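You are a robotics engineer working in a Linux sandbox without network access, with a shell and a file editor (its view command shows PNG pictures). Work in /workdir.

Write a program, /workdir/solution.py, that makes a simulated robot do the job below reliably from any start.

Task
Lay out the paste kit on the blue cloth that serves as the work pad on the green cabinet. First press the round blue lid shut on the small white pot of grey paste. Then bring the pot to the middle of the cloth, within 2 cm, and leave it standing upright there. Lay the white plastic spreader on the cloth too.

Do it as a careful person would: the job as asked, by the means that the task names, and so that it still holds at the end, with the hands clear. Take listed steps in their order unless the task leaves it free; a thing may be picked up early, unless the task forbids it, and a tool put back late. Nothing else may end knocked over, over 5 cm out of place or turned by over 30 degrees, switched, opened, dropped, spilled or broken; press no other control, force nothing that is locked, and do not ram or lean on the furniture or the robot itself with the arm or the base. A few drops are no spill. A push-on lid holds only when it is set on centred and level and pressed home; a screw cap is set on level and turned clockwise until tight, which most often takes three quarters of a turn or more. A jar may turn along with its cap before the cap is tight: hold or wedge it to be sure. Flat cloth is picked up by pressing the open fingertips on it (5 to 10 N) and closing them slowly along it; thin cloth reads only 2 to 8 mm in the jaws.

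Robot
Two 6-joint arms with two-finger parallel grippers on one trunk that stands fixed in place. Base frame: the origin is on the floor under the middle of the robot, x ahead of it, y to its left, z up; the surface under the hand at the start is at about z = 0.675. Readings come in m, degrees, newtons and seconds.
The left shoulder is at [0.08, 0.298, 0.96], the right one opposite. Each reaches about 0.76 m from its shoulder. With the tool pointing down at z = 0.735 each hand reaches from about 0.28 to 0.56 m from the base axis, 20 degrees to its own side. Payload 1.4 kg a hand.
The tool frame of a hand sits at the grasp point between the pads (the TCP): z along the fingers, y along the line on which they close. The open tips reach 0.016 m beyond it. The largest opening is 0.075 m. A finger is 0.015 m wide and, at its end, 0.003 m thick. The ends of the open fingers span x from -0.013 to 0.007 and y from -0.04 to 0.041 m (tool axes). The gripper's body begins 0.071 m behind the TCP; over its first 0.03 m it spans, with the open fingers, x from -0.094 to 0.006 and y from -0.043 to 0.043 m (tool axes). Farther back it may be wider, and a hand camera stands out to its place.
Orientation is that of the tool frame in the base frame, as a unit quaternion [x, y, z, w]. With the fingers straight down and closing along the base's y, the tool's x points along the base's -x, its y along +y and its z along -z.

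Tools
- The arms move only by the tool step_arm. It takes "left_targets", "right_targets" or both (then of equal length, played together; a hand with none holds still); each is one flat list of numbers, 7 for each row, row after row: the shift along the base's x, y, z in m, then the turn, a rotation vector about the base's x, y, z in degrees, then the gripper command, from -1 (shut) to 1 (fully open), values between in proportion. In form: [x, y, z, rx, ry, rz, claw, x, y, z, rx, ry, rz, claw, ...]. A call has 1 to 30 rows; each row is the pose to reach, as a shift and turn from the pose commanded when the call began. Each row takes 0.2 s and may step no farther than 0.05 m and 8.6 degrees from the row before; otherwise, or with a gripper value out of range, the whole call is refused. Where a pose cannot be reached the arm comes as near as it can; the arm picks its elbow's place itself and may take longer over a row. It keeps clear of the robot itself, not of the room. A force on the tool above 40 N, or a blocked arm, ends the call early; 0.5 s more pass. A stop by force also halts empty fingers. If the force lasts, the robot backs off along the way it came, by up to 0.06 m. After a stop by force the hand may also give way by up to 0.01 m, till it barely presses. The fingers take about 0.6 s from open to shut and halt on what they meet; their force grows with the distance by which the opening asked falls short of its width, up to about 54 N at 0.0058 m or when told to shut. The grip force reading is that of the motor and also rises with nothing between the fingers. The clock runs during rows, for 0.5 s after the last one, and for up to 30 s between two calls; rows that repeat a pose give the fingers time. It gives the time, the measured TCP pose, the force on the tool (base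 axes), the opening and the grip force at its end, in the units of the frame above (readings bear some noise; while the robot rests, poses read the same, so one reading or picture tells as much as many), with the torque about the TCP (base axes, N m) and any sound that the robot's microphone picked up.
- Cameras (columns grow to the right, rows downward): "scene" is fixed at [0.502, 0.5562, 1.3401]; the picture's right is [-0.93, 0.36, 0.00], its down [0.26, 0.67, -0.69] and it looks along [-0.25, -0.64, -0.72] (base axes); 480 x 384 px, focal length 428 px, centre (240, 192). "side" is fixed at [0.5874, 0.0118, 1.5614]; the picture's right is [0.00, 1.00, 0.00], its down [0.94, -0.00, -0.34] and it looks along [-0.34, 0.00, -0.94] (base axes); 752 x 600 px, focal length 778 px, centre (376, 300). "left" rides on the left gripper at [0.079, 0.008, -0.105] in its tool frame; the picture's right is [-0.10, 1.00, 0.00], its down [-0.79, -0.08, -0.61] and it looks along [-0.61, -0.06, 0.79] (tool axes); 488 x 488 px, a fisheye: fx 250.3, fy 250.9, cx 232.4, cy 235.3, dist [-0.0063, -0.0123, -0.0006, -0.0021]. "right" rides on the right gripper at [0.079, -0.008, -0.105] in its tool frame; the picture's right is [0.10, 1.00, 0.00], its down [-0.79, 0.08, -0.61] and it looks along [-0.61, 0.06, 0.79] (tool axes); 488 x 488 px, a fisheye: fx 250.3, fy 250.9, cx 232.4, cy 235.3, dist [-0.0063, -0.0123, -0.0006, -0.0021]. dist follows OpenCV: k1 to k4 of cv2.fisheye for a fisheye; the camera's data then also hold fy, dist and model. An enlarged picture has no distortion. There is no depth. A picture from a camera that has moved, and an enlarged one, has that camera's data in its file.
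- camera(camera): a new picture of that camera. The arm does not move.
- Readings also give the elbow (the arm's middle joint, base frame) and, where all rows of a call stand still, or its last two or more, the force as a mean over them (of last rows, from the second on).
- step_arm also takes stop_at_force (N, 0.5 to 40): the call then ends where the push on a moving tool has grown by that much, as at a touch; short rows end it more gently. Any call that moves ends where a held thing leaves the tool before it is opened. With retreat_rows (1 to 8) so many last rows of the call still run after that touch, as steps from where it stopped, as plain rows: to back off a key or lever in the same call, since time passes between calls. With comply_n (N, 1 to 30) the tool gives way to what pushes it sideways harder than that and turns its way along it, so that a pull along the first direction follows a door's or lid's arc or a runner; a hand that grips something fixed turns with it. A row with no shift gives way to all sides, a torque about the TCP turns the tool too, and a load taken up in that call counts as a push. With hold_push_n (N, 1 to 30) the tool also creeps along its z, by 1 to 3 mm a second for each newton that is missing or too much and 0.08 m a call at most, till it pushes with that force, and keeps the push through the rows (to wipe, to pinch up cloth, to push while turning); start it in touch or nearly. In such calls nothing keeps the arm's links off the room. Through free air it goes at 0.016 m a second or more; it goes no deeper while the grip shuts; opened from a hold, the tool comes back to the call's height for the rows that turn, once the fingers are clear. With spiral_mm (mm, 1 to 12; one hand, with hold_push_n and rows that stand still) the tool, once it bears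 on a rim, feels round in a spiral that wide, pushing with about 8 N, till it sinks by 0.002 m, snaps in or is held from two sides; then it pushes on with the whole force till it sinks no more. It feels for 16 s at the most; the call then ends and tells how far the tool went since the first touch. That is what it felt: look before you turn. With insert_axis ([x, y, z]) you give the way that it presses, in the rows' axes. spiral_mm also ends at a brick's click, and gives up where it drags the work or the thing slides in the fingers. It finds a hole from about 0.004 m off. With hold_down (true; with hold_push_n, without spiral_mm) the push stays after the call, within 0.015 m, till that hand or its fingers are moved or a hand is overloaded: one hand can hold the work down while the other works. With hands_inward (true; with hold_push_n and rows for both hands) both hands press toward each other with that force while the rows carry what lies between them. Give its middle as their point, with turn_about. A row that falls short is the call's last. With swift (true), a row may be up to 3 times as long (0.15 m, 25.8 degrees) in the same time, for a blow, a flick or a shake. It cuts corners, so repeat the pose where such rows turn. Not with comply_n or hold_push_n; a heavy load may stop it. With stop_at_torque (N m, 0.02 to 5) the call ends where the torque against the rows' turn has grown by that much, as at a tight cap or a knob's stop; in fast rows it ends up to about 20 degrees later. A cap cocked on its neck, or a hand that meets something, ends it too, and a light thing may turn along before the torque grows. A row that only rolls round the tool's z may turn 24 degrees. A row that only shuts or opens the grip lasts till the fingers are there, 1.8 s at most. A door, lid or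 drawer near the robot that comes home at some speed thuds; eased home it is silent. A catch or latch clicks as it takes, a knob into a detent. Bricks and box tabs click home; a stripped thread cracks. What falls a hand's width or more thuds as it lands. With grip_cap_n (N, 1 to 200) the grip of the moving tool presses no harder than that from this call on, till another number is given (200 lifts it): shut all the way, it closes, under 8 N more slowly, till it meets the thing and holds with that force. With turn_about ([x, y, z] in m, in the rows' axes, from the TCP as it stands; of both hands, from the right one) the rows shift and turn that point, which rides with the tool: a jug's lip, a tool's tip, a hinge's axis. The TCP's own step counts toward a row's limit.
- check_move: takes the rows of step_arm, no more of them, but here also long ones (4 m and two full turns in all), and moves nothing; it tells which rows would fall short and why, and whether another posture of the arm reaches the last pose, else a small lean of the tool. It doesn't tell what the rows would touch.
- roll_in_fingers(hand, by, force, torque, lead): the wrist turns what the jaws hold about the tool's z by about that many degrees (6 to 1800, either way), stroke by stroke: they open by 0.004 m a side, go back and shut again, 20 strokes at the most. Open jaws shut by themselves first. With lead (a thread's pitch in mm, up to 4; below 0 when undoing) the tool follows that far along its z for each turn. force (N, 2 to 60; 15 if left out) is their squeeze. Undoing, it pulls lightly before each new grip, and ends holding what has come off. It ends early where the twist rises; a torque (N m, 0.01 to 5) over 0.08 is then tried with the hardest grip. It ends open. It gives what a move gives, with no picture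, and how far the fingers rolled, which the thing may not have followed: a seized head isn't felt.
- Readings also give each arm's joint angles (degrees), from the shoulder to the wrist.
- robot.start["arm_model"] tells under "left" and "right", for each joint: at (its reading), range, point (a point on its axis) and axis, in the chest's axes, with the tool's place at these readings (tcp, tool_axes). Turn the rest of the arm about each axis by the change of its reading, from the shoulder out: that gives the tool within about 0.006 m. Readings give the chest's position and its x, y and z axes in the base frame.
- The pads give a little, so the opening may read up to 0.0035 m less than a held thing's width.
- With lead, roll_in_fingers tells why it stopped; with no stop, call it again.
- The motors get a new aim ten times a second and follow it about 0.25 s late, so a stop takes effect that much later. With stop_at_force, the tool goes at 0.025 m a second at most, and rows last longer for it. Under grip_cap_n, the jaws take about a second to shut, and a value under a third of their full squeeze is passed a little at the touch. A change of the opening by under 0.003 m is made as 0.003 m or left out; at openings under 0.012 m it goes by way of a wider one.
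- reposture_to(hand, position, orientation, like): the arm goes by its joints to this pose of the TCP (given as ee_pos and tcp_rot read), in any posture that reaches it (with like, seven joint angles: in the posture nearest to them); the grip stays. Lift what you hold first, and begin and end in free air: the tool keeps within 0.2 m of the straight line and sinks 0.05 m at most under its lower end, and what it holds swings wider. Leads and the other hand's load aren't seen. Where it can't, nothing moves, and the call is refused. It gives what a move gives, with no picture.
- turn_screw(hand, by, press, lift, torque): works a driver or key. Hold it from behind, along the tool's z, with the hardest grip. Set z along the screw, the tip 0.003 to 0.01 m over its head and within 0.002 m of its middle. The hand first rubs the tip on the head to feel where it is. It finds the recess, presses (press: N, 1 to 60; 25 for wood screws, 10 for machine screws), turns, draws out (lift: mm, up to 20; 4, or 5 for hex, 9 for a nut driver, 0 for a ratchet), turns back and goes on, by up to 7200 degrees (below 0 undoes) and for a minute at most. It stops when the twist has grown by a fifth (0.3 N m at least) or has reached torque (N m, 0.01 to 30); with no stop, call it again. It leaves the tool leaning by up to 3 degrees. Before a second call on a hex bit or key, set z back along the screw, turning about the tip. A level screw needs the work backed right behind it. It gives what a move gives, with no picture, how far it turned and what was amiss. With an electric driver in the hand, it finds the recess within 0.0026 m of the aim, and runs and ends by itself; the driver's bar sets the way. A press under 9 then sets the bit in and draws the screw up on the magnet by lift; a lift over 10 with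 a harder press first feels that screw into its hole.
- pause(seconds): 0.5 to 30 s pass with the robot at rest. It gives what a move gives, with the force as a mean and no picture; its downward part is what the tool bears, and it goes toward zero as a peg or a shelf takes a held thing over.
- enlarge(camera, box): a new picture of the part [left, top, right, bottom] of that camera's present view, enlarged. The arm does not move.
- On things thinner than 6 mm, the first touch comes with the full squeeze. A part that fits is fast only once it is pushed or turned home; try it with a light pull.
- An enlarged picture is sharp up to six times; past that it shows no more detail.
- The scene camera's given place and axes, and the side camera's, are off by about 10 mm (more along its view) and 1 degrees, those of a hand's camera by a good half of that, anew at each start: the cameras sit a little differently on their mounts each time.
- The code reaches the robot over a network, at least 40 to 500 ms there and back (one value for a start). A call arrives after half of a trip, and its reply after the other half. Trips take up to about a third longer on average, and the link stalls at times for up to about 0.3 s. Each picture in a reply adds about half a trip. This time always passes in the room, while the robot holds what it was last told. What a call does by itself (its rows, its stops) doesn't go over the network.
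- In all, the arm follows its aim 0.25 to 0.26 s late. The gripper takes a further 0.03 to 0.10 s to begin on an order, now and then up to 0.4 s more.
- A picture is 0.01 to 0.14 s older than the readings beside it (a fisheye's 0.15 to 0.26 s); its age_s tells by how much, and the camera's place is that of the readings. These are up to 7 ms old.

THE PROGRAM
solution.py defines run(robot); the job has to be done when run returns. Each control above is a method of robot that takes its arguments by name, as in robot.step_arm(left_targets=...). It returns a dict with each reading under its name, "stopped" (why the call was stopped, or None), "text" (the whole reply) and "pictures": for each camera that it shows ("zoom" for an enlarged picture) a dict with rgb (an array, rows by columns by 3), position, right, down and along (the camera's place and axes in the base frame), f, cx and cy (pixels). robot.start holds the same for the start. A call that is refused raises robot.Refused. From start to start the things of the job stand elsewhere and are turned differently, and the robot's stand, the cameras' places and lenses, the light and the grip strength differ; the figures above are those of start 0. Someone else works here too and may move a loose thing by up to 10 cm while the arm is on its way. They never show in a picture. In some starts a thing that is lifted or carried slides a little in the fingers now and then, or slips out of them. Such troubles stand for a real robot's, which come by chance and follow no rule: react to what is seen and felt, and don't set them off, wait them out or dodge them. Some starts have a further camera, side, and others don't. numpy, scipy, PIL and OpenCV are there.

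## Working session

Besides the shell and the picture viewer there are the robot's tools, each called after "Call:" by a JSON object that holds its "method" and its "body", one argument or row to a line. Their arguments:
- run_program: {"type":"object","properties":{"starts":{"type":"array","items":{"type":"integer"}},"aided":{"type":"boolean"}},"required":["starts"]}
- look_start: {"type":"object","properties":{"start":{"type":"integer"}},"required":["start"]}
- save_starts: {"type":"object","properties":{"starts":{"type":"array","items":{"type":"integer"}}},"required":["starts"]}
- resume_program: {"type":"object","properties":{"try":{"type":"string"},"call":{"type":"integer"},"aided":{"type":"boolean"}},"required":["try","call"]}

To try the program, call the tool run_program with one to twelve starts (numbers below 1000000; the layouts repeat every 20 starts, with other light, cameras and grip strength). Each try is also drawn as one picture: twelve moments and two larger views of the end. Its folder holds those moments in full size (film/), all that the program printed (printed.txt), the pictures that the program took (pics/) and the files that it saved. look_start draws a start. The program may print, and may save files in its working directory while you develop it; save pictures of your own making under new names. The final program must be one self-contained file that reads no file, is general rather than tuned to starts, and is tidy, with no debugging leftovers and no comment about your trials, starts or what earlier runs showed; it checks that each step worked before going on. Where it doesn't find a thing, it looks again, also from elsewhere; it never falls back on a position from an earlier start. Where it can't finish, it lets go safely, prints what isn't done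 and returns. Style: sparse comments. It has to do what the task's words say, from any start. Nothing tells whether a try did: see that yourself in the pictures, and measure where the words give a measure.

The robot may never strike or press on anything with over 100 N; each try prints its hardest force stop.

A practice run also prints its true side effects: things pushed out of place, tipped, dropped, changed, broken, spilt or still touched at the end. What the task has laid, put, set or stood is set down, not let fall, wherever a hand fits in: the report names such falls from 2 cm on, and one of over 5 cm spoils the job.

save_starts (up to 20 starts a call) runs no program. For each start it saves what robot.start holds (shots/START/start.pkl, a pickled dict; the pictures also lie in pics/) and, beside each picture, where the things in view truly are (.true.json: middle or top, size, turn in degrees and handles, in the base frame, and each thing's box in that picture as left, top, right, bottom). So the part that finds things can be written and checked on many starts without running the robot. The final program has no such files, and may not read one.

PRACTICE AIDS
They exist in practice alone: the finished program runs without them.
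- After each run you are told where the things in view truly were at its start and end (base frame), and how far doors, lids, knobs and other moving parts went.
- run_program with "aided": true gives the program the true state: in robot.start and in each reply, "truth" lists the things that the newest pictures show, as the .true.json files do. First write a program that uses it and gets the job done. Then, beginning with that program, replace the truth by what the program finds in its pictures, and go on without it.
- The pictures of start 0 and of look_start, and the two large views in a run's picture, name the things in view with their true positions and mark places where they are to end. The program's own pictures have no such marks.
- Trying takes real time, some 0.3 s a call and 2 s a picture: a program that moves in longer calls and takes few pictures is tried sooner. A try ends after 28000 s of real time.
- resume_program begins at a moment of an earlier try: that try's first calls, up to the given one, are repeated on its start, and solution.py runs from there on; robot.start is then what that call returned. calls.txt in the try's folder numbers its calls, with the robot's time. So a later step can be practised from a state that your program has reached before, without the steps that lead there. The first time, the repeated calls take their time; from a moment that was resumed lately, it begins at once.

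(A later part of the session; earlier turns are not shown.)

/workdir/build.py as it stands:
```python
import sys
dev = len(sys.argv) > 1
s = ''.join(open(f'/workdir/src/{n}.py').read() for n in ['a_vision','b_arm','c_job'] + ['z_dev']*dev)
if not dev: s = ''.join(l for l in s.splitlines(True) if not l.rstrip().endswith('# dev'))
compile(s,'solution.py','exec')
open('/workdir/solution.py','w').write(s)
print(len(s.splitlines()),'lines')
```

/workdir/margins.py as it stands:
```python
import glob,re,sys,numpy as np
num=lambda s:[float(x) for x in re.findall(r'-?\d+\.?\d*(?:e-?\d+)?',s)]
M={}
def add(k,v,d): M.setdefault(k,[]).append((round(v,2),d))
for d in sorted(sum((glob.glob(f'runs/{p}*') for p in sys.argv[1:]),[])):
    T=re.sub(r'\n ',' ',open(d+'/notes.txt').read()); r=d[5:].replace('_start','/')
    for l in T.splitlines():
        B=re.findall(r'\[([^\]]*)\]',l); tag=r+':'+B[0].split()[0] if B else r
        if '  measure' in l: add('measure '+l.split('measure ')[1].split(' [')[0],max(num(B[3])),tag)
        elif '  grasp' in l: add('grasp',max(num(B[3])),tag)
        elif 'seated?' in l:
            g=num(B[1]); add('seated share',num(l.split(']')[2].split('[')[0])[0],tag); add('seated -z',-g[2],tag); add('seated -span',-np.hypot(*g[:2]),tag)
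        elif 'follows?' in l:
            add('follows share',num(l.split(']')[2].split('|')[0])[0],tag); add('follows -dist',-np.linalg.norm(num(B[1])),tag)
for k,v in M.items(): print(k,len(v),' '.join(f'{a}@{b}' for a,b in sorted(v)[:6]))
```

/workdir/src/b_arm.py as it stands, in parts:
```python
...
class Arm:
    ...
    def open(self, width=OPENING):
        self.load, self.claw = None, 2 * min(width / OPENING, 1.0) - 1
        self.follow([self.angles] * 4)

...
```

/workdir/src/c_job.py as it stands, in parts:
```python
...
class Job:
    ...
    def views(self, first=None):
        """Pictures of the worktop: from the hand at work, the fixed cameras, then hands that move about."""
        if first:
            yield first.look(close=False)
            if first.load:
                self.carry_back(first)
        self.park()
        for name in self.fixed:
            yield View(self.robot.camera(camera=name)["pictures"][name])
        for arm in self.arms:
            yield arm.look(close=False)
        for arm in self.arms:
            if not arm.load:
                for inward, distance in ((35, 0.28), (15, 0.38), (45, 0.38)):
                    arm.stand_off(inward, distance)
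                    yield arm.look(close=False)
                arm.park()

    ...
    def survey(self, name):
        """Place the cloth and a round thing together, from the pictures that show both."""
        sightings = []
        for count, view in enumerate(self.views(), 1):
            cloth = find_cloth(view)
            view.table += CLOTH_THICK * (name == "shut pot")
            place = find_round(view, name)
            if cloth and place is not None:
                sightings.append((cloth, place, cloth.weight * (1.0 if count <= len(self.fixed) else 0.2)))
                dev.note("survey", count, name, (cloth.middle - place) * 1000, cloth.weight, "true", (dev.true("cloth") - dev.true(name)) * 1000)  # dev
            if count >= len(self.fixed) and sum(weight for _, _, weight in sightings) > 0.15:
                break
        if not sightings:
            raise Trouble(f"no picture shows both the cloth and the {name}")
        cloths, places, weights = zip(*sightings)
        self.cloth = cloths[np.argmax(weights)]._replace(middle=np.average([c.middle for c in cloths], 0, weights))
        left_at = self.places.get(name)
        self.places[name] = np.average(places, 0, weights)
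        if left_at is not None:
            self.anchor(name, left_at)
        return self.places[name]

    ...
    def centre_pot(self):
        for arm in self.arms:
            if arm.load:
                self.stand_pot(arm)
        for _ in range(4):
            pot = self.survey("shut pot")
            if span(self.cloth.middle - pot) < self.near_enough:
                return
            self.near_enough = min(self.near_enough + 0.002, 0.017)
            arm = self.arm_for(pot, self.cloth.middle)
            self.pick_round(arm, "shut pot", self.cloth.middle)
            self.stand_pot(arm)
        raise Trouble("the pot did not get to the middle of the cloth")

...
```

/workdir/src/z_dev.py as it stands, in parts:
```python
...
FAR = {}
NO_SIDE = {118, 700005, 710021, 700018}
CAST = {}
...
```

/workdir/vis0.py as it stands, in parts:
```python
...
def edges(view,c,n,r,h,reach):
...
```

```bash
cd /workdir && python3 - <<'E'
def sub(p,pairs):
    s=open(p).read()
    for a,b in pairs:
        assert s.count(a)==1,(a,s.count(a))
        s=s.replace(a,b)
    open(p,'w').write(s)
sub('src/c_job.py',[
('((35, 0.28), (15, 0.38), (45, 0.38))','((45, 0.38), (35, 0.28), (15, 0.38))'),
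('''        """Place the cloth and a round thing together, from the pictures that show both."""
        sightings = []
''','''        """Place the cloth and a round thing together; the pot on it is judged by a view of all four edges."""
        sightings, on_cloth = [], name == "shut pot"
'''),
('''CLOTH_THICK * (name == "shut pot")''','''CLOTH_THICK * on_cloth'''),
('''                sightings.append((cloth, place, cloth.weight * (1.0 if count <= len(self.fixed) else 0.2)))
''','''                trust = cloth.weight if on_cloth else 1.0 if count <= len(self.fixed) else 0.2
                sightings.append((cloth, place, cloth.weight * trust))
'''),
('for _, _, weight in sightings) > 0.15:','for _, _, weight in sightings) > (0.4 if on_cloth else 0.15):'),
('0.002, 0.017)','0.002, 0.016)'),
])
sub('src/z_dev.py',[('NO_SIDE = {118, 700005, 710021, 700018}','NO_SIDE = {700018, 710024, 700006, 700012, 710035, 710037, 700013, 700010}')])
E
python3 build.py dev
```

```text
1234 lines
```

Call:
{"method": "run_program", "body": {
  "starts": [700018,710024,700006,700012,710035,710037,700013,700010],
  "aided": true
}}

```text
start 700018: the program ran to its end; ended at 213 s after 110 calls; force stops 0; side effects: none; picture: runs/030_start700018/film.png
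truly, at the start (base frame, m): thermal paste pot middle [0.537, 0.257, 0.685], turned -157.0 degrees; microfibre cloth middle [0.501, -0.061, 0.678], its own corners [[0.336, 0.108, 0.678], [0.333, -0.215, 0.679], [0.656, -0.223, 0.678], [0.658, 0.1, 0.68]], 100% lying open; plastic paste spreader middle [0.385, 0.157, 0.678], turned 130.0 degrees; paste pot lid middle [0.49, 0.17, 0.68], turned -90.0 degrees
truly, at the end (base frame, m): thermal paste pot middle [0.498, -0.061, 0.69], turned 172.0 degrees; microfibre cloth middle [0.501, -0.061, 0.678], its own corners [[0.337, 0.109, 0.678], [0.333, -0.215, 0.679], [0.656, -0.223, 0.678], [0.658, 0.1, 0.68]], 100% lying open; plastic paste spreader middle [0.531, 0.014, 0.683], turned 145.0 degrees; paste pot lid middle [0.498, -0.061, 0.698], turned -111.0 degrees; top right small parts cabinet drawer middle [0.765, -0.285, 0.923], slid to 0.0 (shut 0.0, open 0.125); copper heat sink middle [0.685, 0.241, 0.68], turned -90.0 degrees
truly, parts that move: top right small parts cabinet drawer slides from 0 (shut) to 125 (open) mm: 0 at the start, 0 to 0 on the way, 0 at the end; charge button slides from 0 (shut) to 2 (open) mm: -0 at the start, -0 to -0 on the way, -0 at the end; third left small parts cabinet drawer slides from 0 (shut) to 125 (open) mm: 0 at the start, 0 to 0 on the way, 0 at the end; bottom left small parts cabinet drawer slides from 0 (shut) to 125 (open) mm: 0 at the start, 0 to 0 on the way, 0 at the end; second left small parts cabinet drawer slides from 0 (shut) to 125 (open) mm: 0 at the start, 0 to 0 on the way, 0 at the end; bottom second small parts cabinet drawer slides from 0 (shut) to 125 (open) mm: 0 at the start, 0 to 0 on the way, 0 at the end; third second small parts cabinet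 drawer slides from 0 (shut) to 125 (open) mm: 0 at the start, 0 to 0 on the way, 0 at the end; second second small parts cabinet drawer slides from 0 (shut) to 125 (open) mm: 0 at the start, 0 to 0 on the way, 0 at the end
Done.

start 710024: the program ran to its end; ended at 242 s after 136 calls; force stops 0; side effects: none; picture: runs/030_start710024/film.png
truly, at the start (base frame, m): thermal paste pot middle [0.611, 0.115, 0.685], turned 58.0 degrees; microfibre cloth middle [0.551, -0.161, 0.678], its own corners [[0.386, 0.008, 0.678], [0.383, -0.315, 0.679], [0.706, -0.323, 0.678], [0.708, 0.0, 0.68]], 100% lying open; plastic paste spreader middle [0.402, 0.115, 0.678], turned -101.0 degrees; paste pot lid middle [0.54, 0.07, 0.68], turned -90.0 degrees
truly, at the end (base frame, m): thermal paste pot middle [0.556, -0.158, 0.69], turned 21.0 degrees; microfibre cloth middle [0.55, -0.161, 0.678], its own corners [[0.385, 0.009, 0.678], [0.383, -0.315, 0.679], [0.706, -0.323, 0.678], [0.708, 0.0, 0.68]], 100% lying open; plastic paste spreader middle [0.456, -0.054, 0.683], turned -41.0 degrees; paste pot lid middle [0.556, -0.158, 0.698], turned -113.0 degrees
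truly, parts that move: charge button slides from 0 (shut) to 2 (open) mm: -0 at the start, -0 to -0 on the way, -0 at the end; third left small parts cabinet drawer slides from 0 (shut) to 125 (open) mm: 0 at the start, 0 to 0 on the way, 0 at the end; bottom left small parts cabinet drawer slides from 0 (shut) to 125 (open) mm: 0 at the start, 0 to 0 on the way, 0 at the end; second left small parts cabinet drawer slides from 0 (shut) to 125 (open) mm: 0 at the start, 0 to 0 on the way, 0 at the end; top left small parts cabinet drawer slides from 0 (shut) to 125 (open) mm: 0 at the start, 0 to 0 on the way, 0 at the end; bottom second small parts cabinet drawer slides from 0 (shut) to 125 (open) mm: 0 at the start, 0 to 0 on the way, 0 at the end; third second small parts cabinet drawer slides from 0 (shut) to 125 (open) mm: 0 at the start, 0 to 0 on the way, 0 at the end; second second small parts cabinet drawer slides from 0 (shut) to 125 (open) mm: 0 at the start, 0 to 0 on the way, 0 at the end
Done.

start 700006: the program ran to its end; ended at 199 s after 132 calls; force stops 0; side effects: none; picture: runs/030_start700006/film.png
truly, at the start (base frame, m): thermal paste pot middle [0.62, 0.179, 0.685], turned -65.0 degrees; microfibre cloth middle [0.551, -0.111, 0.678], its own corners [[0.386, 0.058, 0.678], [0.383, -0.265, 0.679], [0.706, -0.273, 0.678], [0.708, 0.05, 0.68]], 100% lying open; plastic paste spreader middle [0.418, 0.17, 0.678], turned -101.0 degrees; paste pot lid middle [0.54, 0.12, 0.68], turned -90.0 degrees; copper heat sink middle [0.735, 0.191, 0.68], turned -90.0 degrees; laptop processor middle [0.776, -0.142, 0.761], turned -90.0 degrees; top second small parts cabinet drawer middle [0.815, -0.142, 0.923], slid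 to 0.0 (shut 0.0, open 0.125); wireless card middle [0.78, -0.045, 0.761], turned -90.0 degrees
truly, at the end (base frame, m): thermal paste pot middle [0.553, -0.108, 0.69], turned -93.0 degrees; microfibre cloth middle [0.55, -0.111, 0.678], its own corners [[0.386, 0.058, 0.678], [0.383, -0.265, 0.679], [0.706, -0.273, 0.678], [0.707, 0.05, 0.68]], 100% lying open; plastic paste spreader middle [0.529, 0.011, 0.683], turned -30.0 degrees; paste pot lid middle [0.553, -0.108, 0.698], turned -111.0 degrees
truly, parts that move: top second small parts cabinet drawer slides from 0 (shut) to 125 (open) mm: 0 at the start, 0 to 0 on the way, 0 at the end; charge button slides from 0 (shut) to 2 (open) mm: -0 at the start, -0 to -0 on the way, -0 at the end; bottom left small parts cabinet drawer slides from 0 (shut) to 125 (open) mm: 0 at the start, 0 to 0 on the way, 0 at the end; third left small parts cabinet drawer slides from 0 (shut) to 125 (open) mm: 0 at the start, 0 to 0 on the way, 0 at the end; second left small parts cabinet drawer slides from 0 (shut) to 125 (open) mm: 0 at the start, 0 to 0 on the way, 0 at the end; top left small parts cabinet drawer slides from 0 (shut) to 125 (open) mm: 0 at the start, 0 to 0 on the way, 0 at the end; bottom second small parts cabinet drawer slides from 0 (shut) to 125 (open) mm: 0 at the start, 0 to 0 on the way, 0 at the end; third second small parts cabinet drawer slides from 0 (shut) to 125 (open) mm: 0 at the start, 0 to 0 on the way, 0 at the end
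Done.

start 700012: the program ran to its end; ended at 135 s after 68 calls; force stops 0; side effects: none; picture: runs/030_start700012/film.png
truly, at the start (base frame, m): thermal paste pot middle [0.561, 0.148, 0.685], turned -15.0 degrees; microfibre cloth middle [0.501, -0.111, 0.678], its own corners [[0.336, 0.058, 0.678], [0.333, -0.265, 0.679], [0.656, -0.273, 0.678], [0.658, 0.05, 0.68]], 100% lying open; plastic paste spreader middle [0.397, 0.145, 0.678], turned 126.0 degrees; paste pot lid middle [0.49, 0.12, 0.68], turned -90.0 degrees; top second small parts cabinet drawer middle [0.765, -0.142, 0.923], slid to 0.0 (shut 0.0, open 0.125)
truly, at the end (base frame, m): thermal paste pot middle [0.505, -0.105, 0.69], turned -44.0 degrees; microfibre cloth middle [0.501, -0.111, 0.678], its own corners [[0.336, 0.058, 0.678], [0.333, -0.265, 0.679], [0.656, -0.273, 0.678], [0.658, 0.05, 0.68]], 100% lying open; plastic paste spreader middle [0.438, -0.153, 0.683], turned 127.0 degrees; paste pot lid middle [0.505, -0.105, 0.698], turned -109.0 degrees; top right small parts cabinet drawer middle [0.765, -0.336, 0.923], slid to 0.0 (shut 0.0, open 0.125); second right small parts cabinet drawer middle [0.765, -0.336, 0.85], slid to 0.0 (shut 0.0, open 0.125)
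truly, parts that move: top second small parts cabinet drawer slides from 0 (shut) to 125 (open) mm: 0 at the start, 0 to 0 on the way, 0 at the end; top right small parts cabinet drawer slides from 0 (shut) to 125 (open) mm: 0 at the start, 0 to 0 on the way, 0 at the end; second right small parts cabinet drawer slides from 0 (shut) to 125 (open) mm: 0 at the start, 0 to 0 on the way, 0 at the end; top third small parts cabinet drawer slides from 0 (shut) to 125 (open) mm: 0 at the start, 0 to 0 on the way, 0 at the end; charge button slides from 0 (shut) to 2 (open) mm: -0 at the start, -0 to -0 on the way, -0 at the end; third left small parts cabinet drawer slides from 0 (shut) to 125 (open) mm: 0 at the start, 0 to 0 on the way, 0 at the end; bottom left small parts cabinet drawer slides from 0 (shut) to 125 (open) mm: 0 at the start, 0 to 0 on the way, 0 at the end; second left small parts cabinet drawer slides from 0 (shut) to 125 (open) mm: 0 at the start, 0 to 0 on the way, 0 at the end
Done.

start 710035: the program ran to its end; ended at 175 s after 120 calls; force stops 0; side effects: none; picture: runs/030_start710035/film.png
truly, at the start (base frame, m): thermal paste pot middle [0.577, 0.233, 0.685], turned -3.0 degrees; microfibre cloth middle [0.501, -0.061, 0.678], its own corners [[0.336, 0.108, 0.678], [0.333, -0.215, 0.679], [0.656, -0.223, 0.678], [0.658, 0.1, 0.68]], 100% lying open; plastic paste spreader middle [0.386, 0.255, 0.678], turned -71.0 degrees; paste pot lid middle [0.49, 0.17, 0.68], turned -90.0 degrees; copper heat sink middle [0.685, 0.241, 0.68], turned -90.0 degrees
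truly, at the end (base frame, m): thermal paste pot middle [0.506, -0.056, 0.69], turned -31.0 degrees; microfibre cloth middle [0.501, -0.061, 0.678], its own corners [[0.336, 0.109, 0.678], [0.333, -0.215, 0.679], [0.656, -0.223, 0.678], [0.657, 0.1, 0.68]], 100% lying open; plastic paste spreader middle [0.546, 0.029, 0.683], turned -35.0 degrees; paste pot lid middle [0.506, -0.056, 0.698], turned -110.0 degrees; top right small parts cabinet drawer middle [0.765, -0.285, 0.923], slid to 0.0 (shut 0.0, open 0.125); copper heat sink middle [0.685, 0.241, 0.68], turned -90.0 degrees
truly, parts that move: top right small parts cabinet drawer slides from 0 (shut) to 125 (open) mm: 0 at the start, 0 to 0 on the way, 0 at the end; second right small parts cabinet drawer slides from 0 (shut) to 125 (open) mm: 0 at the start, 0 to 0 on the way, 0 at the end; top left small parts cabinet drawer slides from 0 (shut) to 125 (open) mm: 0 at the start, 0 to 0 on the way, 0 at the end; second left small parts cabinet drawer slides from 0 (shut) to 125 (open) mm: 0 at the start, 0 to 0 on the way, 0 at the end; top second small parts cabinet drawer slides from 0 (shut) to 125 (open) mm: 0 at the start, 0 to 0 on the way, 0 at the end; charge button slides from 0 (shut) to 2 (open) mm: -0 at the start, -0 to -0 on the way, -0 at the end; bottom left small parts cabinet drawer slides from 0 (shut) to 125 (open) mm: 0 at the start, 0 to 0 on the way, 0 at the end; third left small parts cabinet drawer slides from 0 (shut) to 125 (open) mm: 0 at the start, 0 to 0 on the way, 0 at the end
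Done.

start 710037: the program ran to its end; ended at 135 s after 87 calls; force stops 0; side effects: none; picture: runs/030_start710037/film.png
truly, at the start (base frame, m): thermal paste pot middle [0.535, 0.191, 0.685], turned 97.0 degrees; microfibre cloth middle [0.501, -0.111, 0.678], its own corners [[0.336, 0.058, 0.678], [0.333, -0.265, 0.679], [0.656, -0.273, 0.678], [0.658, 0.05, 0.68]], 100% lying open; plastic paste spreader middle [0.369, 0.153, 0.678], turned -75.0 degrees; paste pot lid middle [0.49, 0.12, 0.68], turned -90.0 degrees; laptop processor middle [0.726, -0.142, 0.761], turned -90.0 degrees; wireless card middle [0.73, -0.045, 0.761], turned -90.0 degrees; top second small parts cabinet drawer middle [0.765, -0.142, 0.923], slid to 0.0 (shut 0.0, open 0.125); second second small parts cabinet drawer middle [0.765, -0.142, 0.85], slid to 0.0 (shut 0.0, open 0.125); top left small parts cabinet drawer middle [0.765, -0.045, 0.923], slid to 0.0 (shut 0.0, open 0.125); second left small parts cabinet drawer middle [0.765, -0.045, 0.85], slid to 0.0 (shut 0.0, open 0.125); top third small parts cabinet drawer middle [0.765, -0.239, 0.923], slid to 0.0 (shut 0.0, open 0.125); second third small parts cabinet drawer middle [0.765, -0.239, 0.85], slid to 0.0 (shut 0.0, open 0.125); third second small parts cabinet drawer middle [0.765, -0.142, 0.777], slid to 0.0 (shut 0.0, open 0.125); third left small parts cabinet drawer middle [0.765, -0.045, 0.777], slid to 0.0 (shut 0.0, open 0.125); third third small parts cabinet drawer middle [0.765, -0.239, 0.777], slid to 0.0 (shut 0.0, open 0.125); wireless card middle [0.766, -0.045, 0.761], turned -90.0 degrees
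truly, at the end (base frame, m): thermal paste pot middle [0.506, -0.11, 0.69], turned 69.0 degrees; microfibre cloth middle [0.5, -0.111, 0.678], its own corners [[0.336, 0.058, 0.678], [0.333, -0.265, 0.679], [0.656, -0.273, 0.678], [0.658, 0.049, 0.68]], 100% lying open; plastic paste spreader middle [0.42, -0.126, 0.683], turned -50.0 degrees; paste pot lid middle [0.506, -0.11, 0.698], turned -110.0 degrees; top right small parts cabinet drawer middle [0.765, -0.336, 0.923], slid to 0.0 (shut 0.0, open 0.125); top third small parts cabinet drawer middle [0.765, -0.239, 0.923], slid to 0.0 (shut 0.0, open 0.125); second right small parts cabinet drawer middle [0.765, -0.336, 0.85], slid to 0.0 (shut 0.0, open 0.125)
truly, parts that move: top second small parts cabinet drawer slides from 0 (shut) to 125 (open) mm: 0 at the start, 0 to 0 on the way, 0 at the end; second second small parts cabinet drawer slides from 0 (shut) to 125 (open) mm: 0 at the start, 0 to 0 on the way, 0 at the end; top left small parts cabinet drawer slides from 0 (shut) to 125 (open) mm: 0 at the start, 0 to 0 on the way, 0 at the end; second left small parts cabinet drawer slides from 0 (shut) to 125 (open) mm: 0 at the start, 0 to 0 on the way, 0 at the end; top third small parts cabinet drawer slides from 0 (shut) to 125 (open) mm: 0 at the start, 0 to 0 on the way, 0 at the end; second third small parts cabinet drawer slides from 0 (shut) to 125 (open) mm: 0 at the start, 0 to 0 on the way, 0 at the end; third second small parts cabinet drawer slides from 0 (shut) to 125 (open) mm: 0 at the start, 0 to 0 on the way, 0 at the end; third left small parts cabinet drawer slides from 0 (shut) to 125 (open) mm: 0 at the start, 0 to 0 on the way, 0 at the end
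Done.

start 700013: the program ran to its end; ended at 231 s after 138 calls; force stops 0; side effects: none; picture: runs/030_start700013/film.png
truly, at the start (base frame, m): thermal paste pot middle [0.624, 0.207, 0.685], turned 126.0 degrees; microfibre cloth middle [0.551, -0.111, 0.678], its own corners [[0.386, 0.058, 0.678], [0.383, -0.265, 0.679], [0.706, -0.273, 0.678], [0.708, 0.05, 0.68]], 100% lying open; plastic paste spreader middle [0.469, 0.191, 0.678], turned -80.0 degrees; paste pot lid middle [0.54, 0.12, 0.68], turned -90.0 degrees; laptop processor middle [0.776, -0.142, 0.761], turned -90.0 degrees; top second small parts cabinet drawer middle [0.815, -0.142, 0.923], slid to 0.0 (shut 0.0, open 0.125); second second small parts cabinet drawer middle [0.815, -0.142, 0.85], slid to 0.0 (shut 0.0, open 0.125); wireless card middle [0.78, -0.045, 0.761], turned -90.0 degrees
truly, at the end (base frame, m): thermal paste pot middle [0.555, -0.114, 0.69], turned 97.0 degrees; microfibre cloth middle [0.551, -0.111, 0.678], its own corners [[0.386, 0.058, 0.678], [0.383, -0.265, 0.679], [0.706, -0.273, 0.678], [0.708, 0.05, 0.68]], 100% lying open; plastic paste spreader middle [0.478, 0.006, 0.683], turned -35.0 degrees; paste pot lid middle [0.555, -0.114, 0.698], turned -112.0 degrees
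truly, parts that move: top second small parts cabinet drawer slides from 0 (shut) to 125 (open) mm: 0 at the start, 0 to 0 on the way, 0 at the end; second second small parts cabinet drawer slides from 0 (shut) to 125 (open) mm: 0 at the start, 0 to 0 on the way, 0 at the end; charge button slides from 0 (shut) to 2 (open) mm: -0 at the start, -0 to -0 on the way, -0 at the end; third left small parts cabinet drawer slides from 0 (shut) to 125 (open) mm: 0 at the start, 0 to 0 on the way, 0 at the end; bottom left small parts cabinet drawer slides from 0 (shut) to 125 (open) mm: 0 at the start, 0 to 0 on the way, 0 at the end; second left small parts cabinet drawer slides from 0 (shut) to 125 (open) mm: 0 at the start, 0 to 0 on the way, 0 at the end; bottom second small parts cabinet drawer slides from 0 (shut) to 125 (open) mm: 0 at the start, 0 to 0 on the way, 0 at the end; third second small parts cabinet drawer slides from 0 (shut) to 125 (open) mm: 0 at the start, 0 to 0 on the way, 0 at the end
Done.

start 700010: the program ran to its end; ended at 169 s after 115 calls; force stops 0; side effects: none; picture: runs/030_start700010/film.png
truly, at the start (base frame, m): thermal paste pot middle [0.576, 0.174, 0.685], turned 86.0 degrees; microfibre cloth middle [0.501, -0.111, 0.678], its own corners [[0.336, 0.058, 0.678], [0.333, -0.265, 0.679], [0.656, -0.273, 0.678], [0.658, 0.05, 0.68]], 100% lying open; plastic paste spreader middle [0.378, 0.108, 0.678], turned -179.0 degrees; paste pot lid middle [0.49, 0.12, 0.68], turned -90.0 degrees; wireless card middle [0.731, -0.044, 0.761], turned -90.0 degrees; top second small parts cabinet drawer middle [0.765, -0.141, 0.923], slid to 0.0 (shut 0.0, open 0.125); second second small parts cabinet drawer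 middle [0.765, -0.141, 0.85], slid to 0.0 (shut 0.0, open 0.125); top left small parts cabinet drawer middle [0.765, -0.044, 0.923], slid to 0.0 (shut 0.0, open 0.125); second left small parts cabinet drawer middle [0.765, -0.044, 0.85], slid to 0.0 (shut 0.0, open 0.125); third second small parts cabinet drawer middle [0.765, -0.141, 0.777], slid to 0.0 (shut 0.0, open 0.125); top third small parts cabinet drawer middle [0.765, -0.238, 0.923], slid to 0.0 (shut 0.0, open 0.125); second third small parts cabinet drawer middle [0.765, -0.238, 0.85], slid to 0.0 (shut 0.0, open 0.125); third left small parts cabinet drawer middle [0.765, -0.044, 0.777], slid to 0.0 (shut 0.0, open 0.125); third third small parts cabinet drawer middle [0.765, -0.238, 0.777], slid to 0.0 (shut 0.0, open 0.125); bottom second small parts cabinet drawer middle [0.765, -0.141, 0.704], slid to 0.0 (shut 0.0, open 0.125); bottom left small parts cabinet drawer middle [0.765, -0.044, 0.704], slid to 0.0 (shut 0.0, open 0.125)
truly, at the end (base frame, m): thermal paste pot middle [0.506, -0.105, 0.69], turned 55.0 degrees; microfibre cloth middle [0.501, -0.111, 0.678], its own corners [[0.336, 0.057, 0.678], [0.333, -0.264, 0.679], [0.656, -0.273, 0.678], [0.658, 0.05, 0.68]], 100% lying open; plastic paste spreader middle [0.451, -0.134, 0.683], turned 131.0 degrees; paste pot lid middle [0.506, -0.105, 0.698], turned -112.0 degrees; top right small parts cabinet drawer middle [0.765, -0.335, 0.923], slid to 0.0 (shut 0.0, open 0.125); second right small parts cabinet drawer middle [0.765, -0.335, 0.85], slid to 0.0 (shut 0.0, open 0.125); top third small parts cabinet drawer middle [0.765, -0.238, 0.923], slid to 0.0 (shut 0.0, open 0.125)
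truly, parts that move: top second small parts cabinet drawer slides from 0 (shut) to 125 (open) mm: 0 at the start, 0 to 0 on the way, 0 at the end; second second small parts cabinet drawer slides from 0 (shut) to 125 (open) mm: 0 at the start, 0 to 0 on the way, 0 at the end; top left small parts cabinet drawer slides from 0 (shut) to 125 (open) mm: 0 at the start, 0 to 0 on the way, 0 at the end; second left small parts cabinet drawer slides from 0 (shut) to 125 (open) mm: 0 at the start, 0 to 0 on the way, 0 at the end; third second small parts cabinet drawer slides from 0 (shut) to 125 (open) mm: 0 at the start, 0 to 0 on the way, 0 at the end; top third small parts cabinet drawer slides from 0 (shut) to 125 (open) mm: 0 at the start, 0 to 0 on the way, 0 at the end; second third small parts cabinet drawer slides from 0 (shut) to 125 (open) mm: 0 at the start, 0 to 0 on the way, 0 at the end; third left small parts cabinet drawer slides from 0 (shut) to 125 (open) mm: 0 at the start, 0 to 0 on the way, 0 at the end
Done.
```

```bash
cd /workdir && for r in runs/030_*; do echo "== $r"; grep "survey\|anchor\|TROUBLE" $r/notes.txt | cut -c1-120 | sed 's/  */ /g' | head -24; done; python3 margins.py 029 030 2>&1 | tail -30
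```

```text
== runs/030_start700006
[3 4.8] survey 1 lid [ 7.3 -235.4 4. ] 0.273 true [ 11. -231. 3.]
[8 11.9] anchor lid [ 5.8 -16.9 0. ] cloth off [ -3.9 -15.3 1. ]
[33 54.0] survey 1 shut pot [ 8.3 -12.9 0. ] 0.273 true [ 8. -10. -2.]
[34 54.0] survey 2 shut pot [ 15.7 -15.5 0. ] 0.0446 true [ 8. -10. -2.]
[35 54.0] survey 3 shut pot [11.5 -7.1 0. ] 0.0578 true [ 8. -10. -2.]
[37 58.3] survey 4 shut pot [ 15.2 -18.6 0. ] 0.0488 true [ 8. -10. -2.]
[39 60.4] survey 5 shut pot [ 13.6 -16.7 0. ] 0.0355 true [ 8. -10. -2.]
[41 62.9] survey 6 shut pot [ 14.1 -15.5 0. ] 0.0409 true [ 8. -10. -2.]
[44 68.8] survey 7 shut pot [ 6. -9. 0.] 0.912 true [ 8. -10. -2.]
[44 68.8] anchor shut pot [ 6.7 -24.6 0. ] cloth off [ -3.7 -15.4 1.1]
[51 79.3] anchor shut pot [ 3.7 17.1 0. ] cloth off [0. 1.7 1.1]
[73 107.7] survey 1 shut pot [-2.2 -6.9 0. ] 0.273 true [-2. -3. -2.]
[74 107.7] survey 2 shut pot [ 4.5 -7.8 0. ] 0.0446 true [-2. -3. -2.]
[75 107.7] survey 3 shut pot [ 6. -5.5 0. ] 0.0594 true [-2. -3. -2.]
[77 112.0] survey 4 shut pot [ 5.2 -10.9 0. ] 0.0482 true [-2. -3. -2.]
[79 114.0] survey 5 shut pot [ 3.9 -9.7 0. ] 0.0355 true [-2. -3. -2.]
[81 116.5] survey 6 shut pot [ 4.7 -7.8 0. ] 0.0409 true [-2. -3. -2.]
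[84 122.3] survey 7 shut pot [-1.9 -1.2 0. ] 0.91 true [-2. -3. -2.]
[84 122.3] anchor shut pot [ 4.1 -9.3 -0. ] cloth off [2.8 2.8 5.2]
[120 181.3] survey 1 shut pot [-2.2 -7. 0. ] 0.273 true [-3. -3. -2.]
[121 181.3] survey 2 shut pot [ 5.3 -7.9 0. ] 0.0436 true [-3. -3. -2.]
[122 181.3] survey 3 shut pot [ 1. -0.6 0. ] 0.0583 true [-3. -3. -2.]
[124 185.4] survey 4 shut pot [ 5.2 -7.3 0. ] 0.027 true [-3. -3. -2.]
[126 187.5] survey 5 shut pot [ 4.9 -9.7 0. ] 0.0349 true [-3. -3. -2.]
== runs/030_start700010
[3 5.7] survey 1 lid [ 9.2 -237.5 4. ] 0.251 true [ 11. -231. 3.]
[11 15.1] anchor lid [19.2 -3.5 0. ] cloth off [ 0.4 -7.5 1. ]
[38 58.5] survey 1 shut pot [ 7.2 -11.9 0. ] 0.25 true [ 8. -6. -2.]
[39 58.5] survey 2 shut pot [ 14.9 -11.5 0. ] 0.0432 true [ 8. -6. -2.]
[40 58.5] survey 3 shut pot [ 4.6 -9.7 0. ] 0.228 true [ 8. -6. -2.]
[42 62.9] survey 4 shut pot [11.6 -9.5 0. ] 0.0504 true [ 8. -6. -2.]
[44 65.0] survey 5 shut pot [ 11.7 -10.3 0. ] 0.0333 true [ 8. -6. -2.]
[46 67.6] survey 6 shut pot [ 6.9 -10.9 0. ] 0.189 true [ 8. -6. -2.]
[49 73.5] survey 7 shut pot [14.3 -2.4 0. ] 1 true [ 8. -6. -2.]
[49 73.5] anchor shut pot [-20. -32.6 0. ] cloth off [ 4.3 -1.8 1. ]
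[57 84.2] anchor shut pot [ 2.8 21.8 0. ] cloth off [ 7.1 20. 1. ]
[73 106.7] survey 1 shut pot [ -5.8 -11.1 0. ] 0.255 true [-5. -6. -2.]
[74 106.7] survey 2 shut pot [ 2.8 -13. 0. ] 0.0439 true [-5. -6. -2.]
[75 106.7] survey 3 shut pot [-3.6 -4.1 0. ] 0.766 true [-5. -6. -2.]
[75 106.7] anchor shut pot [11.1 21.7 0. ] cloth off [ 5.1 15.8 9.4]
[103 150.8] survey 1 shut pot [ -5.6 -11.6 0. ] 0.259 true [-5. -6. -2.]
[104 150.8] survey 2 shut pot [ 3.8 -12.7 0. ] 0.0423 true [-5. -6. -2.]
[105 150.8] survey 3 shut pot [ 2.2 -7. 0. ] 0.226 true [-5. -6. -2.]
[107 155.1] survey 4 shut pot [-1. -9.4 0. ] 0.0511 true [-5. -6. -2.]
[109 157.2] survey 5 shut pot [-2.3 -9.8 0. ] 0.0331 true [-5. -6. -2.]
[111 159.7] survey 6 shut pot [ -5.5 -11.1 0. ] 0.193 true [-5. -6. -2.]
[114 165.6] survey 7 shut pot [-3.4 -5.2 0. ] 1 true [-5. -6. -2.]
[114 165.6] anchor shut pot [11.1 -6. -0. ] cloth off [ 5.6 14.8 9.5]
== runs/030_start700012
[3 5.7] survey 1 lid [ 13.3 -222.7 4. ] 0.856 true [ 11. -231. 3.]
[8 15.4] anchor lid [-3.1 0.7 -0. ] cloth off [ 3.1 10. 1. ]
[40 77.7] survey 1 shut pot [-1.6 -5.3 0. ] 0.842 true [-4. -6. -2.]
[40 77.7] anchor shut pot [-3.4 -5.4 0. ] cloth off [3.1 3.9 1. ]
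[68 133.6] survey 1 shut pot [-1.5 -5.3 0. ] 0.838 true [-4. -6. -2.]
[68 133.6] anchor shut pot [-3.4 -5.4 0. ] cloth off [3.1 3.9 1. ]
== runs/030_start700013
[3 4.8] survey 1 lid [ 7. -235.4 4. ] 0.268 true [ 11. -231. 3.]
[8 13.4] anchor lid [ 9.7 -7.8 -0. ] cloth off [-2.4 -6.2 1. ]
[43 72.7] survey 1 shut pot [ 20.9 -15.8 0. ] 0.269 true [20. -9. -2.]
[44 72.7] survey 2 shut pot [ 25.8 -14.7 -0. ] 0.0441 true [20. -9. -2.]
[47 78.0] survey 4 shut pot [ 21.8 -11.6 0. ] 0.0556 true [20. -9. -2.]
[49 80.5] survey 5 shut pot [ 22.4 -12.8 0. ] 0.0329 true [20. -9. -2.]
[51 83.5] survey 6 shut pot [ 23.4 -10.5 -0. ] 0.0412 true [20. -9. -2.]
[54 90.0] survey 7 shut pot [ 12.7 -10.1 0. ] 0.247 true [20. -9. -2.]
[58 95.5] survey 9 shut pot [ 28.1 -13.8 0. ] 0.786 true [20. -9. -2.]
[58 95.5] anchor shut pot [-14.8 -1.3 0. ] cloth off [ 8.1 -5.9 1. ]
[63 103.4] anchor shut pot [-1.7 12.1 0. ] cloth off [6.4 6.2 1. ]
[81 131.0] survey 1 shut pot [-3. -0.9 0. ] 0.269 true [-4. 3. -2.]
[82 131.0] survey 2 shut pot [0.818 0.245 0. ] 0.0416 true [-4. 3. -2.]
[85 136.1] survey 4 shut pot [-0.7 3. 0. ] 0.193 true [-4. 3. -2.]
[87 138.6] survey 5 shut pot [-0.382 0.542 0. ] 0.0335 true [-4. 3. -2.]
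[89 141.8] survey 6 shut pot [-1.3 1.9 0. ] 0.0409 true [-4. 3. -2.]
[92 148.3] survey 7 shut pot [-1.4 3.7 0. ] 0.886 true [-4. 3. -2.]
[92 148.3] anchor shut pot [ 9.8 3.7 -0. ] cloth off [ 5.1 10.5 9. ]
[126 210.1] survey 1 shut pot [-3.1 -2.4 0. ] 0.268 true [-4. 3. -2.]
[127 210.1] survey 2 shut pot [ 0.8 -2.4 0. ] 0.0439 true [-4. 3. -2.]
[130 215.2] survey 4 shut pot [-1.8 0.5 0. ] 0.0553 true [-4. 3. -2.]
[132 217.7] survey 5 shut pot [-2.6 0.8 -0. ] 0.0329 true [-4. 3. -2.]
[134 220.6] survey 6 shut pot [-0.711 0.114 -0. ] 0.0569 true [-4. 3. -2.]
[137 227.1] survey 7 shut pot [-2. 3.7 0. ] 0.866 true [-4. 3. -2.]
== runs/030_start700018
[3 7.2] survey 1 lid [ 20.7 -223.5 4. ] 0.221 true [ 11. -231. 3.]
[11 20.3] anchor lid [15.3 14.1 -0. ] cloth off [9.4 8.6 1. ]
[38 75.3] survey 1 shut pot [-5. -4.5 0. ] 0.217 true [-11. -5. -2.]
[39 75.3] survey 2 shut pot [ -2.5 -14.9 0. ] 0.0403 true [-11. -5. -2.]
[40 75.3] survey 3 shut pot [-16.7 -10.1 0. ] 0.0427 true [-11. -5. -2.]
[44 84.8] survey 5 shut pot [-12.1 -4.2 0. ] 0.0315 true [-11. -5. -2.]
[49 95.6] survey 7 shut pot [-14. -2.2 0. ] 1 true [-11. -5. -2.]
[49 95.6] anchor shut pot [17.5 2.5 0. ] cloth off [-1.2 6.5 1. ]
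[55 107.7] anchor shut pot [ 0.6 -6.1 0. ] cloth off [-0.6 0.3 1. ]
[73 140.1] survey 1 shut pot [8.6 1.5 0. ] 0.217 true [ 3. 0. -2.]
[74 140.1] survey 2 shut pot [10.1 -8.3 0. ] 0.041 true [ 3. 0. -2.]
[75 140.1] survey 3 shut pot [5.6 4.2 0. ] 0.0567 true [ 3. 0. -2.]
[77 146.4] survey 4 shut pot [5.5 7.9 0. ] 0.978 true [ 3. 0. -2.]
[77 146.4] anchor shut pot [ -7.2 -12.3 0. ] cloth off [ 5.4 6.8 -1. ]
[105 201.9] survey 1 shut pot [8.7 1.5 0. ] 0.22 true [ 3. 0. -2.]
[106 201.9] survey 2 shut pot [10.7 -9. 0. ] 0.0407 true [ 3. 0. -2.]
[107 201.9] survey 3 shut pot [6.2 3.5 0. ] 0.0562 true [ 3. 0. -2.]
[109 208.2] survey 4 shut pot [6.4 7.4 0. ] 0.968 true [ 3. 0. -2.]
[109 208.2] anchor shut pot [ -6.4 -13. -0. ] cloth off [ 6.3 6.3 -1. ]
== runs/030_start710024
[3 5.3] survey 1 lid [ 8.2 -236.7 4. ] 0.187 true [ 11. -231. 3.]
[9 15.8] anchor lid [ -5.7 -12.7 -0. ] cloth off [-0.5 -5. 1. ]
[46 82.1] survey 1 shut pot [ 35.1 -37.2 0. ] 0.188 true [ 36. -27. -2.]
[47 82.1] survey 2 shut pot [ 42.2 -31.6 0. ] 0.0434 true [ 36. -27. -2.]
[48 82.1] survey 3 shut pot [ 30.2 -32.9 0. ] 0.0637 true [ 36. -27. -2.]
[50 87.7] survey 4 shut pot [ 39.5 -29.6 0. ] 0.0353 true [ 36. -27. -2.]
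[52 90.4] survey 5 shut pot [ 39.8 -30. 0. ] 0.0378 true [ 36. -27. -2.]
[54 93.4] survey 6 shut pot [ 39.4 -29.5 0. ] 0.0419 true [ 36. -27. -2.]
[57 100.1] survey 7 shut pot [ 37. -20.7 0. ] 0.241 true [ 36. -27. -2.]
[61 106.0] survey 9 shut pot [ 42.9 -26.4 0. ] 0.916 true [ 36. -27. -2.]
[61 106.0] anchor shut pot [-11.1 -17. 0. ] cloth off [9. 2.5 1. ]
[68 117.1] anchor shut pot [-0.6 7.9 0. ] cloth off [ 8.4 10.4 1. ]
[84 144.3] survey 1 shut pot [ -3.6 -11.7 0. ] 0.187 true [-5. -3. -2.]
[85 144.3] survey 2 shut pot [ 0.8 -7.5 0. ] 0.0425 true [-5. -3. -2.]
[88 149.8] survey 4 shut pot [-2.4 -4.9 0. ] 0.032 true [-5. -3. -2.]
[90 152.5] survey 5 shut pot [-1.5 -6. 0. ] 0.0364 true [-5. -3. -2.]
[92 155.6] survey 6 shut pot [-1.5 -4.5 0. ] 0.0419 true [-5. -3. -2.]
[95 162.3] survey 7 shut pot [-4.2 0.6 0. ] 0.82 true [-5. -3. -2.]
[95 162.3] anchor shut pot [ 12.9 -19.2 -0. ] cloth off [ 5. 10.1 9. ]
[124 219.6] survey 1 shut pot [ -3.6 -11.7 0. ] 0.186 true [-6. -3. -2.]
[125 219.6] survey 2 shut pot [ 1.8 -9. 0. ] 0.0407 true [-6. -3. -2.]
[128 225.2] survey 4 shut pot [-2.8 -3.4 0. ] 0.0351 true [-6. -3. -2.]
[130 227.8] survey 5 shut pot [-3.3 -6. 0. ] 0.0367 true [-6. -3. -2.]
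[132 230.9] survey 6 shut pot [-3.1 -4.9 0. ] 0.0425 true [-6. -3. -2.]
== runs/030_start710035
[5 4.5] survey 3 lid [ 34.9 -213.9 4. ] 0.0463 true [ 11. -231. 3.]
[7 8.9] survey 4 lid [ 39.3 -238.7 4. ] 0.782 true [ 11. -231. 3.]
[13 19.4] anchor lid [12.7 -9.8 0. ] cloth off [ 27.1 -10.1 1. ]
[49 70.8] survey 2 shut pot [-10.7 -23.4 0. ] 0.0448 true [-25. -5. -2.]
[50 70.8] survey 3 shut pot [-13.2 4.5 0. ] 0.0466 true [-25. -5. -2.]
[52 75.1] survey 4 shut pot [-22.3 -2.4 0. ] 0.882 true [-25. -5. -2.]
[52 75.1] anchor shut pot [-12. -21.4 0. ] cloth off [-2.4 -6.7 3.9]
[58 86.8] anchor shut pot [12.5 7.9 -0. ] cloth off [10.1 1.2 3.9]
[78 112.2] survey 2 shut pot [ 9.8 -22. 0. ] 0.0461 true [-5. -5. -2.]
[79 112.2] survey 3 shut pot [-6.2 -5.6 0. ] 0.0419 true [-5. -5. -2.]
[81 116.5] survey 4 shut pot [-3.3 -4.1 0. ] 0.888 true [-5. -5. -2.]
[81 116.5] anchor shut pot [ -1.9 -16.3 -0. ] cloth off [ 8.9 -1.8 3.9]
[116 167.2] survey 2 shut pot [ 10.3 -20.4 0. ] 0.0446 true [-5. -5. -2.]
[117 167.2] survey 3 shut pot [-6.7 -5.4 0. ] 0.0428 true [-5. -5. -2.]
[119 171.4] survey 4 shut pot [-3. -3.3 0. ] 0.894 true [-5. -5. -2.]
[119 171.4] anchor shut pot [ -0.8 -16.8 0. ] cloth off [ 9.2 -1. 3.9]
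== runs/030_start710037
[3 4.3] survey 1 lid [ 11.4 -235.7 4. ] 0.276 true [ 11. -231. 3.]
[8 11.6] anchor lid [-5.8 -7.9 0. ] cloth off [ 0.1 -13.1 1. ]
[40 61.4] survey 1 shut pot [-5.1 -4.7 0. ] 0.277 true [-5. -1. -2.]
[41 61.4] survey 2 shut pot [ 3.6 -8.4 0. ] 0.0389 true [-5. -1. -2.]
[42 61.4] survey 3 shut pot [-2.9 -0.3 0. ] 0.0616 true [-5. -1. -2.]
[44 65.9] survey 4 shut pot [ 0.9 -7.7 0. ] 0.0499 true [-5. -1. -2.]
[46 68.0] survey 5 shut pot [ 1.3 -6.6 0. ] 0.0337 true [-5. -1. -2.]
[48 70.6] survey 6 shut pot [-5.3 -9. 0. ] 0.193 true [-5. -1. -2.]
[51 76.5] survey 7 shut pot [-3. -1. 0.] 1 true [-5. -1. -2.]
[51 76.5] anchor shut pot [-10.8 -22.4 0. ] cloth off [ -3.5 -14.9 1.3]
[85 134.6] survey 1 shut pot [-5.1 -4.7 0. ] 0.275 true [-6. -1. -2.]
[86 134.6] survey 2 shut pot [ 3.5 -8.3 0. ] 0.0369 true [-6. -1. -2.]
[87 134.6] survey 3 shut pot [-4.7 -1.2 0. ] 0.752 true [-6. -1. -2.]
[87 134.6] anchor shut pot [ -1.6 -15.9 0. ] cloth off [ -4. -14.9 1. ]
measure lid 37 0.92@029/710038:12 0.94@029/700005:17 0.94@029/710021:8 0.95@030/710037:6 1.0@029/118:11 1.0@029/118:6
grasp 92 0.58@029/710026:51 0.58@030/700010:61 0.58@030/710024:72 0.59@029/700011:56 0.59@030/700006:56 0.59@030/700013:67
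measure pot 36 0.0@030/710024:13 0.75@029/700005:22 0.92@029/216226:18 0.94@029/118:15 0.94@029/216226:16 0.94@029/700018:15
seated share 16 0.88@029/700005:32 0.9@029/118:26 0.9@029/700018:23 0.9@030/700018:22 0.92@029/700011:23 0.92@030/710035:28
seated -z 16 -13.6@029/216226:24 -13.6@030/710024:25 -13.5@030/700012:21 -13.4@030/700013:22 -13.3@029/710021:26 -13.3@029/710026:23
seated -span 16 -2.15@029/700011:23 -2.01@029/710038:23 -2.01@030/700013:22 -1.9@030/700010:22 -1.87@030/710037:21 -1.81@030/700006:17
follows share 16 0.83@029/118:31 0.83@029/700005:37 0.83@029/700018:28 0.83@030/700018:26 0.88@029/700011:28 0.88@029/710038:28
follows -dist 16 -2.09@029/700011:28 -1.58@029/710038:28 -1.24@030/700013:28 -1.15@030/710037:26 -1.12@029/710026:29 -1.02@030/700010:26
measure shut pot 46 0.6@030/710035:58 0.61@030/700018:55 0.62@030/700013:63 0.65@030/700010:53 0.66@029/700011:52 0.66@029/710026:47
```

```bash
cd /workdir && python3 build.py && cp solution.py final_candidate.py && rm -rf src_v5 && cp -r src src_v5 && echo "dev refs: $(grep -c 'dev\b' solution.py)"; echo "long lines: $(awk 'length>116' solution.py | wc -l)"; grep -n "truth\|pickle\|import " solution.py; grep -n "#" solution.py; python3 -c "import solution; print('ok')"; md5sum solution.py
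```

```text
1115 lines
dev refs: 0
long lines: 0
2:import contextlib
3:import itertools
4:from collections import namedtuple
6:import cv2
7:import numpy as np
8:from scipy import ndimage
9:from scipy.spatial.transform import Rotation
79:# ---------------------------------------------------------------- pictures
303:    # At a grazing angle the lid's top mirrors the room and loses its blue.
349:    rgb[~rgb.any(-1)] = 255  # Beyond the picture's border there is no finger.
367:# ---------------------------------------------------------------- arms
679:# ---------------------------------------------------------------- the job
720:    # ---- looking
808:    # ---- handling
919:    # ---- first step: the lid
979:        # A hand that leans at the wrist rises or sinks, unread, as its pitch changes.
1016:    # ---- second step: the pot
1044:    # ---- third step: the spreader
ok
c682f6992cc053ee8c22f6c33f587544  solution.py
```

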